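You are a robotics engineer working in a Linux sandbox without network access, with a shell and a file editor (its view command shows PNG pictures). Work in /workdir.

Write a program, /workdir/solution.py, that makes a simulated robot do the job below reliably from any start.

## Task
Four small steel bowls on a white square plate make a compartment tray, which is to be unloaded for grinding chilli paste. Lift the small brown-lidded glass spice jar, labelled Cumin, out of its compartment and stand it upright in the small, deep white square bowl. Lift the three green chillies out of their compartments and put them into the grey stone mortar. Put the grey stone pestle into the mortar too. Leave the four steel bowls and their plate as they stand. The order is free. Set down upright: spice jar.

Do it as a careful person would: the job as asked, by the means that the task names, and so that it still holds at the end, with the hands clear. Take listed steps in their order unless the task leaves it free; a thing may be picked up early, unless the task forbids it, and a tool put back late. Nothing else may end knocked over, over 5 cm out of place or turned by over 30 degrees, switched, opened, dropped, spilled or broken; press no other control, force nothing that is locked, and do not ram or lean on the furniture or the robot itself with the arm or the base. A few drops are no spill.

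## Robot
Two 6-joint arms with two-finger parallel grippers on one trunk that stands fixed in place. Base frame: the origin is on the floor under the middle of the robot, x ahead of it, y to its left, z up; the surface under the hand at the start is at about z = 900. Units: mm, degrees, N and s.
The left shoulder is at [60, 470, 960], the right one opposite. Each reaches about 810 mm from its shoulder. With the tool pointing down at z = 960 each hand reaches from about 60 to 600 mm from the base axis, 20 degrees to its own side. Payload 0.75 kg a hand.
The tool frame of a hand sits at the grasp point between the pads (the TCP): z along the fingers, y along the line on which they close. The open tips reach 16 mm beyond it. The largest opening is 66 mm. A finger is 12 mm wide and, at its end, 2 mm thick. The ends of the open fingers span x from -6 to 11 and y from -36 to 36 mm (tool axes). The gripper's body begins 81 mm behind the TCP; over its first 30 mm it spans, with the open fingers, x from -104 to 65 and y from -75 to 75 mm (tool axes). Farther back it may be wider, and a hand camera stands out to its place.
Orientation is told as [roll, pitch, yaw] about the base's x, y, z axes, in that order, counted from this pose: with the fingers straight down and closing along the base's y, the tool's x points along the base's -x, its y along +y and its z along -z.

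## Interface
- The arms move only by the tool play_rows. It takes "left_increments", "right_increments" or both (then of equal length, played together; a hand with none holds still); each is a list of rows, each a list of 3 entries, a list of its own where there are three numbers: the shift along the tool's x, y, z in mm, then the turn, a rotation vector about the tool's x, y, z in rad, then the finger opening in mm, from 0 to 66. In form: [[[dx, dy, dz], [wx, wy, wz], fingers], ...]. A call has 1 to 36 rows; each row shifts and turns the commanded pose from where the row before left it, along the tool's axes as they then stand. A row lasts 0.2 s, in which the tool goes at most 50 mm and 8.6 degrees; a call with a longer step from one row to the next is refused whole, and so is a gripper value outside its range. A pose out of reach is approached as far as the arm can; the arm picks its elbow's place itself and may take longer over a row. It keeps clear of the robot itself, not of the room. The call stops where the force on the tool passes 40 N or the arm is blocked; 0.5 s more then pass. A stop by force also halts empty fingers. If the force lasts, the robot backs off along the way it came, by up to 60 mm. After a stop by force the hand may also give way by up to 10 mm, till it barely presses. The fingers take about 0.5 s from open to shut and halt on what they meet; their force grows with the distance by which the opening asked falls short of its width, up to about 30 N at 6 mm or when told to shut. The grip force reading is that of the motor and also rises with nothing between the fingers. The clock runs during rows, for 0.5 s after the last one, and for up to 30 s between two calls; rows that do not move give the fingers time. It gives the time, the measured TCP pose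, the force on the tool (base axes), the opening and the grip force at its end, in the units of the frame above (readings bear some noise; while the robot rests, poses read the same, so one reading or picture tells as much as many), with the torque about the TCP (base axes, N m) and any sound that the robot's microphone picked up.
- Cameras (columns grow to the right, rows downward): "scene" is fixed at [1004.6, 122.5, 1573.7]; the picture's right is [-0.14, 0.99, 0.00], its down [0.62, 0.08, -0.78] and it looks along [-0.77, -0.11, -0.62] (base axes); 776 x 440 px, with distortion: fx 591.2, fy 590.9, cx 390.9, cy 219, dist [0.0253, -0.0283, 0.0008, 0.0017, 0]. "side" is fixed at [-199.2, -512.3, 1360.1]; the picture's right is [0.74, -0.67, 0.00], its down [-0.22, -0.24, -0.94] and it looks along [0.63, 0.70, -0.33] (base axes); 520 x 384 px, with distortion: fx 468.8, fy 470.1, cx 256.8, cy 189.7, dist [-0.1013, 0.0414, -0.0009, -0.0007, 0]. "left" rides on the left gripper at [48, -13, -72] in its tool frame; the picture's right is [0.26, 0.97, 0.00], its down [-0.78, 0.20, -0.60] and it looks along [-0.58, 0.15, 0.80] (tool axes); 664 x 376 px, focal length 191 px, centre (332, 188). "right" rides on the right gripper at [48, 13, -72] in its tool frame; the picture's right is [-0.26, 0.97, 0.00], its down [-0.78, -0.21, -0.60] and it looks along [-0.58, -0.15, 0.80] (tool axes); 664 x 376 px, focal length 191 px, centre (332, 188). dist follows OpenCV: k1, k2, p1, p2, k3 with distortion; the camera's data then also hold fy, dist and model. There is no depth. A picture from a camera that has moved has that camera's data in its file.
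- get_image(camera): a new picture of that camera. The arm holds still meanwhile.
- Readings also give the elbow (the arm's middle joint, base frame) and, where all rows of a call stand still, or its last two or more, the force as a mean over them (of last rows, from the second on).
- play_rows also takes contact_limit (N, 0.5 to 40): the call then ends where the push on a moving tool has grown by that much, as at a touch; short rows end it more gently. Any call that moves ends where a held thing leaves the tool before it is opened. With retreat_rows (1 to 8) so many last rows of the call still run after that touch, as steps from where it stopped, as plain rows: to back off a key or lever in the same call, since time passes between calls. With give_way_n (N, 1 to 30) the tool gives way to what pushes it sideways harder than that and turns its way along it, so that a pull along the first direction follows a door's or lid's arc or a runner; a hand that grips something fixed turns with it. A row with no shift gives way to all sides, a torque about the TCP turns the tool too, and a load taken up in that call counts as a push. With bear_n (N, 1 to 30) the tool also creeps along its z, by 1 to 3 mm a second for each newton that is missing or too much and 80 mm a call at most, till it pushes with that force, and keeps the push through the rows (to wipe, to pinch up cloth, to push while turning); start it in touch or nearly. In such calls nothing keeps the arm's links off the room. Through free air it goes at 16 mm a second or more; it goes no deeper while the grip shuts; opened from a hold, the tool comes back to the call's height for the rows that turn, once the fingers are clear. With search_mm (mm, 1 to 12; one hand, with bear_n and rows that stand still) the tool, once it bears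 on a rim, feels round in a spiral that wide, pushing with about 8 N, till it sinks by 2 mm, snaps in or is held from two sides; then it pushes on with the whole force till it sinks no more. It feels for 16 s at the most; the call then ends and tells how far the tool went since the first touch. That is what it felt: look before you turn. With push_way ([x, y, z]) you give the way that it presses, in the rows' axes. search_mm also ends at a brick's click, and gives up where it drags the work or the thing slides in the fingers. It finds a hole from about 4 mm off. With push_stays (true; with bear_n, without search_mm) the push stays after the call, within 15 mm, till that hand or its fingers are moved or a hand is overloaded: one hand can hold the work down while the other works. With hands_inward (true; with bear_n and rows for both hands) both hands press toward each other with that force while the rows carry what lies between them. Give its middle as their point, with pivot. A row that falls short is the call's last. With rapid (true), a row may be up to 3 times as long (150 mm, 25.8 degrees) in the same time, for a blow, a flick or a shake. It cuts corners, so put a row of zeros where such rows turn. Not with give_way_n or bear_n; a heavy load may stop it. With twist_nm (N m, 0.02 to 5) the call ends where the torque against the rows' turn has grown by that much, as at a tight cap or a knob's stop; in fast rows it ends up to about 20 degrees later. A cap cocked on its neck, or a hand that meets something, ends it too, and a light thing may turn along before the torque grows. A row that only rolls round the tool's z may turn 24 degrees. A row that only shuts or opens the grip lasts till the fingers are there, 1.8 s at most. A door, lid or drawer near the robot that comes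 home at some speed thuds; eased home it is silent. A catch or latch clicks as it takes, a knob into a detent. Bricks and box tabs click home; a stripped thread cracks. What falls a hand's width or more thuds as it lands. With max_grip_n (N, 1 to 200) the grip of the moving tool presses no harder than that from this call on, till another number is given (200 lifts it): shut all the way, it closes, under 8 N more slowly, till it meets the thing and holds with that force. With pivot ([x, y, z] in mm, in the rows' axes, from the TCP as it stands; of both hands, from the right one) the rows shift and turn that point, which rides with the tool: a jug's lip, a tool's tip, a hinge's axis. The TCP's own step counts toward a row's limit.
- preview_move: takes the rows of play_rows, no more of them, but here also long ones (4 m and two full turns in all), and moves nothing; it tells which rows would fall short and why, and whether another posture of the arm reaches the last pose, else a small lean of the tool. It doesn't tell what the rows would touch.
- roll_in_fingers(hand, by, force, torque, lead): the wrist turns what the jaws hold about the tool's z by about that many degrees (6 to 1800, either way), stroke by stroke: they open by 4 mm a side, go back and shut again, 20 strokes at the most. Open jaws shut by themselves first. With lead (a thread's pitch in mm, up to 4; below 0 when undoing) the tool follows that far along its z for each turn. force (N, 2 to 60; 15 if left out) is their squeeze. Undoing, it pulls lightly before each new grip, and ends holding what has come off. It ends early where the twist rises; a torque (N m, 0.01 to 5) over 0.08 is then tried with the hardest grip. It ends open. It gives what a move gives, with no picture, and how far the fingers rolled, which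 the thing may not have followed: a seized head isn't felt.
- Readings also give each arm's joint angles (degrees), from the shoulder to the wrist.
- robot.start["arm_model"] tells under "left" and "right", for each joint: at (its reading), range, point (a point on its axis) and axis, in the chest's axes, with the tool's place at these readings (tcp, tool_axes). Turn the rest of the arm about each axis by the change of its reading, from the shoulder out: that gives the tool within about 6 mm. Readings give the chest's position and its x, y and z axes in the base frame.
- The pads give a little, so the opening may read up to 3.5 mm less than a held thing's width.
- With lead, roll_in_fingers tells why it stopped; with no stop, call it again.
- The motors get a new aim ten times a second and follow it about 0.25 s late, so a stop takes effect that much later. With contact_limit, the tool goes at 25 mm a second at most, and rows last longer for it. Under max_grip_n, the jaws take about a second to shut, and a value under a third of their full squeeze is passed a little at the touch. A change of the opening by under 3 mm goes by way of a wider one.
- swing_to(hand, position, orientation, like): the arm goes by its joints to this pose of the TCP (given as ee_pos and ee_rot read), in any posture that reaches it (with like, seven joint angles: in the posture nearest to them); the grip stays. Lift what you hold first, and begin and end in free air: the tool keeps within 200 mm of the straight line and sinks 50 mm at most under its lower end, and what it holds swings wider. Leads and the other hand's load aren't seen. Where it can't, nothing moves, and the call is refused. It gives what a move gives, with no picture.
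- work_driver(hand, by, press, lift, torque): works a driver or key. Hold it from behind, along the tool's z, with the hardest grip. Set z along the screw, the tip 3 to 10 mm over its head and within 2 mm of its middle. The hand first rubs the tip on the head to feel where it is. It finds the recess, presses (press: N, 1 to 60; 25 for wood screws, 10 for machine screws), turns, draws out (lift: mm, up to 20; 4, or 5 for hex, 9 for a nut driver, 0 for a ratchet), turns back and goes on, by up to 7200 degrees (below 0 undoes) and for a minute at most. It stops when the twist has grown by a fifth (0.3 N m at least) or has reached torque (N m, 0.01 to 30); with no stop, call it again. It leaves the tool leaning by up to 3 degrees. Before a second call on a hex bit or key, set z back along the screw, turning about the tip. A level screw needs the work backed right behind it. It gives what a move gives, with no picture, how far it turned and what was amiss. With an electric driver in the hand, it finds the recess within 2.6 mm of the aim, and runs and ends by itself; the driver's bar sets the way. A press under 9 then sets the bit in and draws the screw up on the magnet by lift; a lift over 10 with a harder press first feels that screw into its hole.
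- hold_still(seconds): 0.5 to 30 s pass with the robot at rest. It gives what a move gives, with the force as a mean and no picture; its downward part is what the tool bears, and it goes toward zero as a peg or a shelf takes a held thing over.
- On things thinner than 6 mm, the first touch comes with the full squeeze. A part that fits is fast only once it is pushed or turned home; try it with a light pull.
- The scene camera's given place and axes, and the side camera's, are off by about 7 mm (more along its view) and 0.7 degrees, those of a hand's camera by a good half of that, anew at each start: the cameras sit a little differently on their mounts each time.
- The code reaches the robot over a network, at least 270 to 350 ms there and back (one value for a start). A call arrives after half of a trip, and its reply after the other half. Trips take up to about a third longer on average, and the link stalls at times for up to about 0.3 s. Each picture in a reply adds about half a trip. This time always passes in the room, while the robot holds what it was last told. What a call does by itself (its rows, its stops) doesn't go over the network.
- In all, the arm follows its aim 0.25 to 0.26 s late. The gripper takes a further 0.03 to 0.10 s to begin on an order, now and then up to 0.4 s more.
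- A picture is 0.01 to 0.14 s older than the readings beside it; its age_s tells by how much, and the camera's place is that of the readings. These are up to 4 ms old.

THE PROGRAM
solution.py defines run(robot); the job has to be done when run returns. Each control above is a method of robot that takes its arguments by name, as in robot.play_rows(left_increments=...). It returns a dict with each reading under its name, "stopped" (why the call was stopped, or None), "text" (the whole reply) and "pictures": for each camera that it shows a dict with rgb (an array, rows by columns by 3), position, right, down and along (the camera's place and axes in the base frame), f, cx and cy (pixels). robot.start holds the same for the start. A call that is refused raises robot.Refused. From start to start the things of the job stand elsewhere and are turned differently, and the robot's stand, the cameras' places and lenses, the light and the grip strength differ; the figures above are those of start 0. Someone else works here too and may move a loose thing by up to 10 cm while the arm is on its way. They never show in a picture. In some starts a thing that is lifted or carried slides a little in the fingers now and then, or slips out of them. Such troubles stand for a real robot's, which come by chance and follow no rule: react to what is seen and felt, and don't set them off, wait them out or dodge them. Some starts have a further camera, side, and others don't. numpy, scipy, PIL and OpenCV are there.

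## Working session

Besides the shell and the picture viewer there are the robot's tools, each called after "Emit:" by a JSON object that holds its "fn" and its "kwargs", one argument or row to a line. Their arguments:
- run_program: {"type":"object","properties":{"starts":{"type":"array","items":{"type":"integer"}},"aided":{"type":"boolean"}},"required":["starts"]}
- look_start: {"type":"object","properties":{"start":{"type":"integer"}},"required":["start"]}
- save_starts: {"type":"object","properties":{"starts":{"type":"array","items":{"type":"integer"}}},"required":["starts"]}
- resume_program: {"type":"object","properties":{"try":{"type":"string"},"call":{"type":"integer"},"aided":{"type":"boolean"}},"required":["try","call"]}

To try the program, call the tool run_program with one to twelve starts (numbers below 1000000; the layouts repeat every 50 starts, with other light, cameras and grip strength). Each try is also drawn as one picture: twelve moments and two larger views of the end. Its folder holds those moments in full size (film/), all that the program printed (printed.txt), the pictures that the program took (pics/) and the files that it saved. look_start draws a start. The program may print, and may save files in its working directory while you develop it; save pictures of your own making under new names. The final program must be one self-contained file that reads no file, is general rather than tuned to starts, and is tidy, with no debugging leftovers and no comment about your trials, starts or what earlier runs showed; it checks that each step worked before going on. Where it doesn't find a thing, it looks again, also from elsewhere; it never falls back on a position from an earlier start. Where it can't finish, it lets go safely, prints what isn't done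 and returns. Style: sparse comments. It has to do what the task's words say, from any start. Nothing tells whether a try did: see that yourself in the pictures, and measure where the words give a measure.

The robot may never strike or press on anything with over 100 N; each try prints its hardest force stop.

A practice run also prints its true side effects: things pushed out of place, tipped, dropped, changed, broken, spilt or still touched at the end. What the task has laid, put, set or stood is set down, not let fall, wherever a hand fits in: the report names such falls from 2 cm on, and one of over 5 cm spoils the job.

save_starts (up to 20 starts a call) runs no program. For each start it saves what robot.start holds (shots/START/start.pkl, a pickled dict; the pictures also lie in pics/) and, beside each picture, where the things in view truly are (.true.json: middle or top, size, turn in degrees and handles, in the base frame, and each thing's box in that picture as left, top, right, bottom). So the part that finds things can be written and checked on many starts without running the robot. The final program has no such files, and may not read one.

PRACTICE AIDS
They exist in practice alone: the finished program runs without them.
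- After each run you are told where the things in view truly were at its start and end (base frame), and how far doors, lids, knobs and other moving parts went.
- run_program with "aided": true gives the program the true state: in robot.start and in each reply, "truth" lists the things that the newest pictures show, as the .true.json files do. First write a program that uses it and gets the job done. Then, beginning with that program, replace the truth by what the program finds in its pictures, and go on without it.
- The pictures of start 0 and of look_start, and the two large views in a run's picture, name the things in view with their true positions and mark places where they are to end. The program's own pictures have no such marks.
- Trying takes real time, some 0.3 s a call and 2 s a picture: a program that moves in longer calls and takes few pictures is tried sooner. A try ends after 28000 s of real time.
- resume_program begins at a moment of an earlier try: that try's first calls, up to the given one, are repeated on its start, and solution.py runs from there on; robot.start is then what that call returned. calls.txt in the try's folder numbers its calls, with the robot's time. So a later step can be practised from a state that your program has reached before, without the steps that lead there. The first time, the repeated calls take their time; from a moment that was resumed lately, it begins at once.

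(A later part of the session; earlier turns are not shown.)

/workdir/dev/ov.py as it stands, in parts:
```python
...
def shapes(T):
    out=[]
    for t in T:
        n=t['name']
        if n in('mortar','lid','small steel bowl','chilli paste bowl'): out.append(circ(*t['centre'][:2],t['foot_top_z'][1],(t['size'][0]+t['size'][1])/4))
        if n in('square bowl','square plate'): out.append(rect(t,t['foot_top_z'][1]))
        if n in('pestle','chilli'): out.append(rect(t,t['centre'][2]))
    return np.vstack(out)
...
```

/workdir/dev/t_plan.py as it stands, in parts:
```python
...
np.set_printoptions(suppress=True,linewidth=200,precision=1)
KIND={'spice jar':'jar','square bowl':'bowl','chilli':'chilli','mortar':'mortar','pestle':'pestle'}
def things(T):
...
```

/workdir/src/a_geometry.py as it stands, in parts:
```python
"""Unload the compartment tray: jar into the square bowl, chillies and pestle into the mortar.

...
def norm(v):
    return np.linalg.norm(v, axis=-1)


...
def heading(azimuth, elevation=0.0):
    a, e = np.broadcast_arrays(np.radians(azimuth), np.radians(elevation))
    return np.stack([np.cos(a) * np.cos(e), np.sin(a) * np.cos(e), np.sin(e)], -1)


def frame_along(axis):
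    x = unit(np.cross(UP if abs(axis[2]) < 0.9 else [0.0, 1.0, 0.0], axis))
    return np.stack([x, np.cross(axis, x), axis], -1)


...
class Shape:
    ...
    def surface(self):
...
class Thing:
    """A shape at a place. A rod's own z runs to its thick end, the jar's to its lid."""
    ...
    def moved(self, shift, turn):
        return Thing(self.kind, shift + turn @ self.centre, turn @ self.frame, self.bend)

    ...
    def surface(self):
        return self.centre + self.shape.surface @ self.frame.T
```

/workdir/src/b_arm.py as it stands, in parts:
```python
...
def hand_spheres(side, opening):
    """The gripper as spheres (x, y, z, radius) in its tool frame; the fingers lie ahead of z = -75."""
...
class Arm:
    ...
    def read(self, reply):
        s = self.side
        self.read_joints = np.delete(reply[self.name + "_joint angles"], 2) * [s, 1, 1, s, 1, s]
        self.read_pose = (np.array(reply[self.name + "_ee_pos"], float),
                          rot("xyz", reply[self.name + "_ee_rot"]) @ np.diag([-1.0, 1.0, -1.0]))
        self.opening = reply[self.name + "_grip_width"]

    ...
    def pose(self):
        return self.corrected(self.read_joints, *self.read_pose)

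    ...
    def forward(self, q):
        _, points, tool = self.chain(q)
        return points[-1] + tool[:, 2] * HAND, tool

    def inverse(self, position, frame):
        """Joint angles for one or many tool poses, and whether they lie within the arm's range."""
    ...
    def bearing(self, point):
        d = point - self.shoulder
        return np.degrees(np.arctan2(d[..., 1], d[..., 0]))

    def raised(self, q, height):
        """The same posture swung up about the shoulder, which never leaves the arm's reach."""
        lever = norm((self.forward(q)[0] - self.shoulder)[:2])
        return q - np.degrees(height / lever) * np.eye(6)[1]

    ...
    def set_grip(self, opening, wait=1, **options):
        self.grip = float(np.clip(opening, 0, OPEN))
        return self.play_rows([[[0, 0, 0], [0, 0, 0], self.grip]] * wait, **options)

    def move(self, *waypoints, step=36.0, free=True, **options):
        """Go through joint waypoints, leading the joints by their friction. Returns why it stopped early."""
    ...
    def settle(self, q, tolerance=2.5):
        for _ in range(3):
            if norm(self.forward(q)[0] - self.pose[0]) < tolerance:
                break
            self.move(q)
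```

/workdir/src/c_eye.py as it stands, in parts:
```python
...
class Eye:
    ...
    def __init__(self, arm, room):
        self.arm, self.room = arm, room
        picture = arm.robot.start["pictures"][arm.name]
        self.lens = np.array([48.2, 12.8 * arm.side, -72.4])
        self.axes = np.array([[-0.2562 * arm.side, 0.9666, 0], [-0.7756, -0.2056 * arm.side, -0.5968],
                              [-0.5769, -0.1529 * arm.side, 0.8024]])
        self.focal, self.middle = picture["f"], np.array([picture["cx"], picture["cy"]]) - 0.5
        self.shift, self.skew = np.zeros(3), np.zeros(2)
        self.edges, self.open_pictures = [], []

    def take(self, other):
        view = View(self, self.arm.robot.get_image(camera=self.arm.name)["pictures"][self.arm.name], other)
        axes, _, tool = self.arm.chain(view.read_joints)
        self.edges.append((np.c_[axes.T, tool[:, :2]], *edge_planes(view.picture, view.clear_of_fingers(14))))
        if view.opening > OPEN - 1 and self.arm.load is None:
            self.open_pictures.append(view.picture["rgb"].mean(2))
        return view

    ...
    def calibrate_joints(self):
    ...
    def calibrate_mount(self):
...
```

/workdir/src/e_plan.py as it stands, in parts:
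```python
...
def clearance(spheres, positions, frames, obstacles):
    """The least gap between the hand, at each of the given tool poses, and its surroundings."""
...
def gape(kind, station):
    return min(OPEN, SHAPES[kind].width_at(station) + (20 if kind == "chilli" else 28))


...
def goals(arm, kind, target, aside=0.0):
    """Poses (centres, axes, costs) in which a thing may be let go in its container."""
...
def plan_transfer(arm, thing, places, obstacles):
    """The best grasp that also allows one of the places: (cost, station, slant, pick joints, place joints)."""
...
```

```bash
cd /workdir && cat > dev/aided1.py <<'EOF'
import pickle,time
np.set_printoptions(suppress=True,linewidth=200,precision=1)
KIND={'spice jar':'jar','square bowl':'bowl','chilli':'chilli','mortar':'mortar','pestle':'pestle'}
def things(T):
    out=[]
    for t in T:
        k=KIND.get(t['name'])
        if k in('chilli','pestle'): out.append(Thing(k,t['centre'],frame_along(heading(t['yaw']))))
        elif k=='jar': out.append(Thing(k,np.add(t['centre'],[0,0,1.5])))
        elif k: out.append(Thing(k,t['centre'][:2]+[900],rot('z',t['yaw'])))
    return out
SQUEEZE={'jar':20,'chilli':10,'pestle':200}
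def aimed(arm,p,tilt,roll):
    p=np.array(p,float)
    return arm.inverse(p,rot('ZYZ',[arm.bearing(p),180-tilt,roll]))[0]
def travel(arm,q,obstacles):
    spheres=hand_spheres(arm.side,arm.grip)
    if arm.load is not None: spheres=np.r_[spheres,np.pad(arm.load.surface(),((0,0),(0,1)))]
    z0,z1=arm.pose[0][2],arm.forward(q)[0][2]
    for top in np.arange(min(z0,z1),1300,20):
        a,b=arm.raised(arm.joints,max(top-z0,0)),arm.raised(q,max(top-z1,0))
        P=[arm.forward(a+(b-a)*t) for t in np.linspace(0,1,25)]
        if clearance(spheres,np.array([p for p,_ in P]),np.array([r for _,r in P]),obstacles).min()>25: break
    return arm.move(a,b,q)
def run(robot):
    LOG=open('log.txt','w'); log=[]
    def P(*a): print(*a,file=LOG,flush=True)
    A={h:Arm(robot,h) for h in('right','left')}; E={h:Eye(A[h],np.eye(3)) for h in A}
    def shot(tag,*cams):
        T=[]
        for c in cams:
            im=robot.get_image(camera=c); T+=[t for t in im['truth'] if not any(t['name']==u['name'] and t['centre']==u['centre'] for u in T)]
            log.append(dict(tag=tag,cam=c,pic=im['pictures'][c],q={h:A[h].read_joints for h in A},g={h:A[h].opening for h in A},truth=T))
        return T
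    def rep(tag,h,kind):
        T=shot(tag,'scene',h)
        P(tag,A[h].pose[0],'g',A[h].opening,[(t['centre'],t['yaw'],t['tilt'],t['foot_top_z']) for t in T if KIND.get(t['name'])==kind and norm(t['centre']-A[h].pose[0])<130])
    for h,a in A.items():
        s=-a.side
        for p,t,r in(((350,400*s,1150),20,-60),((420,400*s,1200),70,-50),((420,400*s,1200),70,0),((420,400*s,1200),70,50),((420,330*s,1150),40,90),((420,330*s,1150),0,20),((330,430*s,1150),30,0)):
            q=aimed(a,p,t,r); st=a.move(q); E[h].take(None); P('cal',h,a.pose[0]-a.forward(q)[0],a.joints-q,a.trim,st)
        E[h].calibrate_joints(); E[h].calibrate_mount(); P(h,a.offset,E[h].shift,E[h].skew)
    W=things(shot('all','scene','left','right'))
    get=lambda k:[t for t in W if t.kind==k]
    asides=[0,-16,16,0,0]
    for t,aside in zip(get('jar')+sorted(get('chilli'),key=lambda t:-t.centre[1])+get('pestle'),asides):
        W.remove(t)
        N=things(shot('all','scene','left','right'))
        for u in W+[t]:
            c=[n for n in N if n.kind==u.kind]
            if c and u.kind!='chilli': u.centre,u.frame=c[0].centre,c[0].frame
        target=get('bowl' if t.kind=='jar' else 'mortar')[0]
        plans=[(plan_transfer(a,t,goals(a,t.kind,target,aside),W),h) for h,a in A.items()]
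        (cost,station,slant,qa,qb),h=min([p for p in plans if p[0]],key=lambda p:p[0][0]); a=A[h]
        P('==',t.kind,h,cost,station,slant,qa,qb,'target',target.centre)
        a.grip=gape(t.kind,station)
        up=a.raised(qa,70); P(travel(a,up,W+[t])); a.settle(up); shot('above',h)
        st=a.move(qa,step=20); P('down',st,a.pose[0]-a.forward(qa)[0],a.trim); a.settle(qa); P('settled',a.pose[0]-a.forward(qa)[0],a.trim)
        rep('at',h,t.kind)
        P(a.set_grip(0,2,max_grip_n=SQUEEZE[t.kind])); rep('shut',h,t.kind)
        p,R=a.pose; a.load=t.moved(-R.T@p,R.T)
        P(a.move(a.raised(qa,80),step=20)); rep('lifted',h,t.kind)
        up=a.raised(qb,85); P(travel(a,up,W)); a.settle(up); rep('over',h,t.kind); P('   expect',a.load.moved(*a.pose).centre)
        st=a.move(qb,step=15,free=False); P('down',st,a.pose[0]-a.forward(qb)[0],a.trim); rep('in',h,t.kind)
        P(a.set_grip(a.opening+(20 if t.kind=='jar' else 12),5)); rep('open',h,t.kind); a.load=None
        p,R=a.forward(qb); back=a.inverse(p-30*R[:,2],R)[0]
        P(a.move(back,a.raised(back,90),step=20)); rep('away',h,t.kind)
        if t.kind=='jar': W.append(Thing('jar',target.centre+UP*57))
        if t.kind!='chilli' or aside==0: travel(a,aimed(a,(330,-400*a.side,1150),30,0),W)
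    pickle.dump((log,{h:(A[h].offset,E[h].shift,E[h].skew) for h in A}),open('log.pkl','wb'))
EOF
cat > solution.py <<'EOF'
for n in ('src/a_geometry','src/b_arm','src/c_eye','src/e_plan','dev/aided1'):
    exec(compile(open(f'/workdir/{n}.py').read(),n,'exec'))
EOF
```

```text
(no output)
```

Emit:
{"fn": "run_program", "kwargs": {
  "starts": [0],
  "aided": true
}}

```text
start 0: the program ran to its end; ended at 301 s after 182 calls; force stops 0; side effects: chilli was let fall 2 cm into its place; picture: runs/006_start0/film.png
truly, at the start (base frame, mm): spice jar middle [403.0, -73.0, 957.0], turned -90.0 degrees; square bowl middle [326.0, 71.0, 929.0], turned 1.0 degrees; chilli middle [403.0, -167.0, 949.0], turned -90.0 degrees; mortar middle [521.0, 117.0, 945.0], turned -89.0 degrees; chilli middle [497.0, -73.0, 949.0], turned -90.0 degrees; chilli middle [497.0, -167.0, 949.0], turned -90.0 degrees; pestle middle [371.0, 267.0, 919.0], turned 107.0 degrees; lid middle [403.0, -73.0, 1001.0], turned -90.0 degrees; small steel bowl middle [403.0, -167.0, 921.0], turned -90.0 degrees; small steel bowl middle [403.0, -73.0, 921.0], turned -90.0 degrees; square plate middle [450.0, -120.0, 908.0], turned -90.0 degrees; small steel bowl middle [497.0, -167.0, 921.0], turned -90.0 degrees; small steel bowl middle [497.0, -73.0, 921.0], turned -90.0 degrees; chilli paste bowl middle [585.0, 297.0, 918.0], turned -90.0 degrees
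truly, at the end (base frame, mm): spice jar middle [325.0, 72.0, 953.0], turned -75.0 degrees; square bowl middle [326.0, 71.0, 929.0], turned 1.0 degrees; chilli middle [505.0, 112.0, 960.0], turned 67.0 degrees; mortar middle [521.0, 117.0, 945.0], turned -89.0 degrees; chilli middle [550.0, 117.0, 973.0], turned 172.0 degrees; chilli middle [540.0, 149.0, 980.0], turned -128.0 degrees; pestle middle [539.0, 103.0, 993.0], turned 134.0 degrees; peeled garlic clove middle [560.0, -429.0, 908.0]; socket switch middle [532.0, -680.0, 1109.0], turned to 8.0 degrees (shut -8.0, open 8.0); small steel bowl middle [403.0, -167.0, 921.0], turned -90.0 degrees; garlic bowl middle [570.0, -430.0, 912.0], turned -90.0 degrees; peeled garlic clove middle [580.0, -431.0, 908.0]; chilli paste bowl middle [585.0, 297.0, 918.0], turned -90.0 degrees; lid middle [325.0, 72.0, 997.0], turned -75.0 degrees; small steel bowl middle [497.0, -167.0, 921.0], turned -91.0 degrees; mixer plug middle [610.0, -673.0, 1110.0], turned 180.0 degrees
truly, parts that move: socket switch turns from -8 (shut) to 8 (open) degrees: 8 at the start, 8 to 8 on the way, 8 at the end
```

```bash
cd /workdir && cat runs/006_start0/log.txt
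```

```text
cal right [-0.4 -1.8  2.8] [-1.  -0.5 -0.   1.1 -0.3 -1. ] [ 0.3  1.4 -2.2] None
cal right [-1.9 -1.4  0.7] [-0.8 -0.6  0.4  2.5 -0.4 -1.8] [ 1.8  2.6 -2.8] None
cal right [ 1.3 -0.6 -4.5] [-0.5  0.3  0.4  1.8 -0.3 -0.8] [0.8 3.  0.8] None
cal right [-0.9 -0.8  0.8] [-0.4 -0.2 -0.1  1.4  0.2 -0.3] [1.5 3.7 0.2] None
cal right [ 1.4  1.5 -0.3] [-0.2  0.2 -0.2  0.6 -0.2  0.1] [0.4 2.5 0.4] None
cal right [0.3 1.5 0.4] [-0.2  0.2 -0.3  0.7  0.2  0.2] [0.2 1.3 0.1] None
cal right [-1.5 -0.5  3.5] [-0.9 -0.5 -0.2  1.3  0.1 -0.7] [ 1.4  1.7 -2.7] None
right [-0.  -0.2  0.3  0.1 -0.6  0.9] [ 2.8  2.2 -6.8] [-0.2  0.2]
cal left [-0.7  2.5  2.6] [ 1.2 -0.5 -0.  -1.2 -0.1  0.7] [ 0.6 -2.  -2.1] None
cal left [-2.1  1.5  0.7] [ 0.5 -0.5  0.4 -1.5 -0.2  1. ] [ 2.2 -3.2 -2.6] None
cal left [ 1.4 -0.8 -3.9] [ 0.3  0.3  0.5 -1.9 -0.6  1.3] [ 1.1 -2.6  0.5] None
cal left [-1.2  0.4 -0.8] [ 0.1 -0.2  0.2 -0.3  0.1 -0.2] [ 2.1 -2.9  1.1] None
cal left [ 1.  -0.5 -0.8] [ 0.3  0.1 -0.1 -0.7 -0.2  0.4] [ 1.3 -2.5  1.8] None
cal left [ 1.4 -0.7  1.1] [ 0.2  0.5 -0.9 -0.6  0.4 -0. ] [ 0.2 -1.9  0.9] None
cal left [-1.3  1.1  3.8] [ 0.9 -0.6 -0.1 -1.2 -0.   0.7] [ 1.2 -2.8 -2.2] None
left [ 1.1  1.4 -1.9 -4.1  3.6 -1.7] [ 0.   4.5 -3.2] [0.2 0. ]
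== jar right 3.1201602956162358 12 -148.0 [ 49.2   8.7 115.3   0.   -2.   -0. ] [63.8 21.5 96.1 -0.   4.4 -0. ] target [326.  71. 900.]
None
down None [0.9 0.6 0.7] [-0.4  0.2 -2.8]
settled [0.9 0.6 0.7] [-0.4  0.2 -2.8]
at [402.4 -74.2 975.1] g 66.3 [([403.0, -73.0, 957.0], -90.0, 0, [907.0, 1007.0])]
None
shut [401.6 -74.2 973.3] g 41.3 [([402.0, -72.0, 957.0], -90.0, 0, [907.0, 1007.0])]
None
lifted [ 394.9  -80.7 1046.9] g 41.3 [([397.0, -78.0, 1031.0], -89.0, 8, [977.0, 1085.0])]
None
over [ 322.3   61.5 1057.2] g 41.3 [([322.0, 66.0, 1041.0], -75.0, 7, [987.0, 1094.0])]
   expect [ 324.2   64.6 1042.8]
down None [0.  0.8 2.3] [-0.1  0.3  2.9]
in [325.   69.7 975.1] g 41.2 [([324.0, 72.0, 958.0], -75.0, 1, [907.0, 1008.0])]
None
open [324.9  69.8 975. ] g 61.2 [([325.0, 72.0, 953.0], -75.0, 0, [903.0, 1003.0])]
None
away [ 310.    36.5 1078.8] g 61.2 []
== chilli left 15.94080990816738 -20 143.45981986430792 [-45.9  47.1  45.1 -18.6  52.   56.4] [-37.5  27.9  66.8   0.   51.3 165.7] target [521. 117. 900.]
None
down None [ 0.8  2.1 11. ] [-1.5 -0.5  1.7]
settled [-2.  -0.3 -4.3] [ 0.1 -0.1  0.4]
at [493.3 -51.3 950.4] g 34.1 [([501.0, -71.0, 947.0], -87.0, 42, [933.0, 962.0]), ([505.0, -166.0, 943.0], -74.0, 154, [930.0, 956.0]), ([501.0, -72.0, 947.0], -87.0, 42, [932.0, 962.0])]
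None
shut [494.  -51.1 950.1] g 12.2 [([505.0, -73.0, 947.0], -91.0, 36, [928.0, 965.0]), ([505.0, -166.0, 943.0], -73.0, 154, [930.0, 956.0])]
None
lifted [ 493.1  -48.6 1026. ] g 12.2 [([505.0, -70.0, 1024.0], -91.0, 40, [1009.0, 1039.0])]
None
over [ 529.6  109.8 1091.2] g 12.2 [([538.0, 116.0, 1062.0], -165.0, 84, [998.0, 1125.0])]
   expect [ 524.   105.4 1070.2]
down None [-1.2  2.3  4.3] [-1.2  1.7  5. ]
in [ 538.1  105.  1011.3] g 12.2 [([544.0, 112.0, 982.0], 175.0, 77, [919.0, 1045.0])]
None
open [ 538.5  104.4 1009. ] g 23.7 [([553.0, 110.0, 978.0], 173.0, 69, [916.0, 1039.0])]
None
away [ 508.8  124.8 1117.3] g 23.7 []
== chilli right 5.612545616255645 -20 1.370992092604437 [ 43.5  25.8  73.8   0.   82.4 -46.6] [53.1 51.4 42.9  0.  15.7  0.4] target [521. 117. 900.]
None
down None [-0.   1.5 -1.1] [0.5 0.1 0. ]
settled [-0.   1.5 -1.1] [0.5 0.1 0. ]
at [ 403.1 -143.4  953.9] g 34.1 [([403.0, -167.0, 949.0], -90.0, 2, [939.0, 960.0]), ([505.0, -166.0, 943.0], -73.0, 154, [930.0, 956.0])]
None
shut [ 402.3 -143.9  951.7] g 7.7 [([401.0, -169.0, 949.0], -91.0, 13, [936.0, 962.0]), ([505.0, -166.0, 943.0], -73.0, 154, [930.0, 956.0])]
None
lifted [ 399.6 -147.3 1030.4] g 7.7 [([399.0, -172.0, 1025.0], -90.0, 21, [1005.0, 1046.0])]
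None
over [ 509.4  127.8 1096.1] g 7.4 [([510.0, 132.0, 1071.0], 65.0, 108, [1009.0, 1133.0]), ([553.0, 110.0, 978.0], 173.0, 69, [916.0, 1039.0])]
   expect [ 508.6  125.4 1073. ]
down None [-1.4  0.9  2.1] [-2.3 -0.1  4.7]
in [ 514.4  137.  1012.1] g 7.3 [([513.0, 138.0, 985.0], 67.0, 100, [922.0, 1048.0]), ([553.0, 110.0, 978.0], 173.0, 69, [916.0, 1039.0])]
None
open [ 514.7  137.  1011.4] g 19.4 [([501.0, 113.0, 960.0], 65.0, 134, [911.0, 1009.0]), ([553.0, 110.0, 978.0], 173.0, 69, [916.0, 1039.0])]
None
away [ 491.8  104.5 1102.3] g 19.4 []
== chilli right 7.552900993196082 -20 3.6364549209154227 [ 38.9  39.9  49.9  -6.1  88.5 -50.8] [51.9 47.8 51.9  0.   6.3  0. ] target [521. 117. 900.]
None
down None [-1.6 -0.8  3.1] [-0.1 -0.3  1.4]
settled [0.3 1.4 1.3] [-0.3 -1.5  0.4]
at [ 496.8 -143.2  956.1] g 34.5 [([505.0, -166.0, 943.0], -73.0, 155, [930.0, 956.0])]
None
shut [ 497.6 -142.4  955.7] g 11.2 [([498.0, -168.0, 943.0], -88.0, 153, [930.0, 955.0])]
None
lifted [ 490.4 -148.9 1027.3] g 11.2 [([492.0, -173.0, 1013.0], -88.0, 148, [997.0, 1029.0])]
None
over [ 516.8  111.8 1097. ] g 11.1 [([553.0, 110.0, 978.0], 173.0, 69, [916.0, 1039.0]), ([523.0, 123.0, 1067.0], 52.0, 84, [1005.0, 1130.0])]
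   expect [ 518.1  115.6 1071.8]
down None [-2.1  1.6  4. ] [-1.   0.   1.5]
in [ 521.   121.3 1015.9] g 11.1 [([502.0, 114.0, 960.0], 63.0, 135, [912.0, 1009.0]), ([553.0, 110.0, 978.0], 173.0, 69, [916.0, 1039.0]), ([525.0, 130.0, 985.0], 23.0, 89, [924.0, 1047.0]), ([526.0, 130.0, 985.0], 23.0, 89, [924.0, 1047.0])]
None
open [ 521.2  121.3 1015.9] g 23.0 [([502.0, 113.0, 960.0], 63.0, 135, [912.0, 1009.0]), ([553.0, 110.0, 977.0], 173.0, 69, [916.0, 1039.0]), ([542.0, 148.0, 979.0], -131.0, 111, [918.0, 1041.0])]
None
away [ 497.8   87.5 1099.1] g 23.0 []
== pestle left 0.19670493966928954 -30 -1.5951515381951828 [-36.1  10.9 103.    0.   64.   36.9] [-37.4  23.4  78.4   0.   28.2   0. ] target [521. 117. 900.]
None
down None [-0.2  0.7 -0.5] [ 1.  -0.5 -1.2]
settled [-0.2  0.7 -0.5] [ 1.  -0.5 -1.2]
at [380.  237.2 921.5] g 56.2 [([371.0, 267.0, 919.0], 107.0, 0, [900.0, 939.0])]
None
shut [379.6 236.4 921.8] g 26.1 [([379.0, 269.0, 919.0], 108.0, 2, [899.0, 940.0])]
None
lifted [380.7 236.1 998.6] g 26.1 [([381.0, 269.0, 990.0], 107.0, 11, [957.0, 1024.0]), ([381.0, 269.0, 991.0], 107.0, 11, [957.0, 1024.0])]
None
over [ 541.6  102.1 1106.8] g 26.1 [([541.0, 118.0, 1086.0], 145.0, 56, [1012.0, 1160.0])]
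   expect [ 529.4  112.3 1079.2]
down None [-1.  -1.8  9.4] [ 0.2 -1.4  5.8]
in [ 551.6   91.1 1031.7] g 26.1 [([548.0, 108.0, 1014.0], 144.0, 48, [944.0, 1084.0])]
None
open [ 551.2   89.8 1027.9] g 38.1 [([539.0, 103.0, 993.0], 134.0, 55, [934.0, 1052.0])]
None
away [ 520.5  117.4 1131.3] g 38.0 []
```

View /workdir/runs/006_start0/film.png

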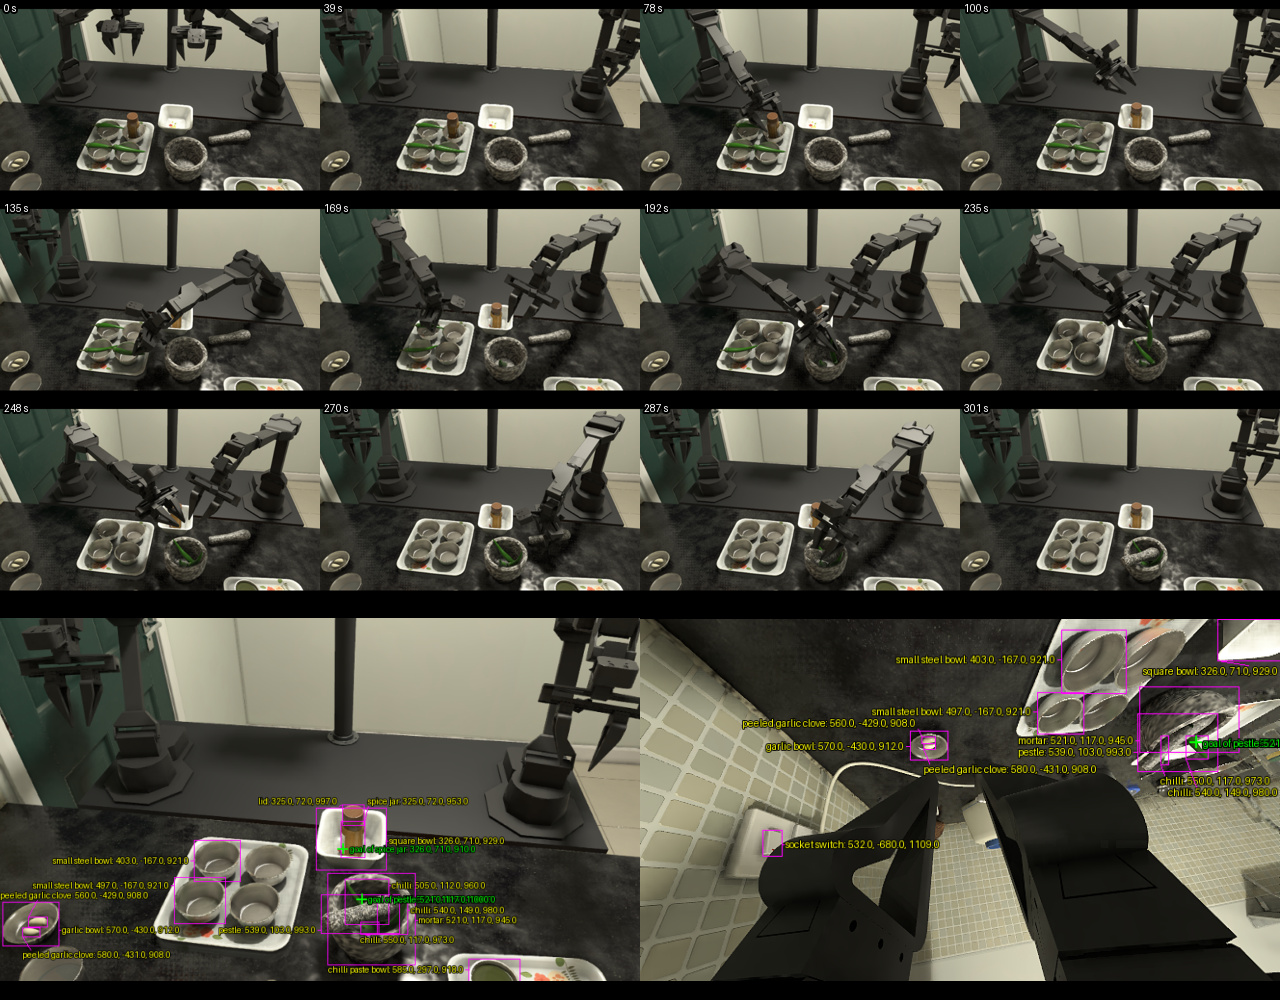

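```bash
cd /workdir && cat > dev/lg.py <<'EOF'
import sys,pickle,cv2,numpy as np
log,_=pickle.load(open(sys.argv[1]+'/log.pkl','rb')); tags=sys.argv[3].split(',')
ims=[]
for e in log:
    if e['tag'] in tags and e['cam'] in('left','right'):
        im=e['pic']['rgb'][:,:,::-1].copy(); cv2.putText(im,e['tag']+' '+e['cam'],(5,18),0,0.55,(0,255,255),1); ims.append(im)
while len(ims)%3: ims.append(ims[0]*0)
cv2.imwrite(sys.argv[2],np.vstack([np.hstack(ims[i:i+3]) for i in range(0,len(ims),3)]))
EOF
python3 dev/lg.py runs/006_start0 dev/g1.png above,at,lifted; python3 dev/lg.py runs/006_start0 dev/g2.png over,in,away
```

```text
(no output)
```

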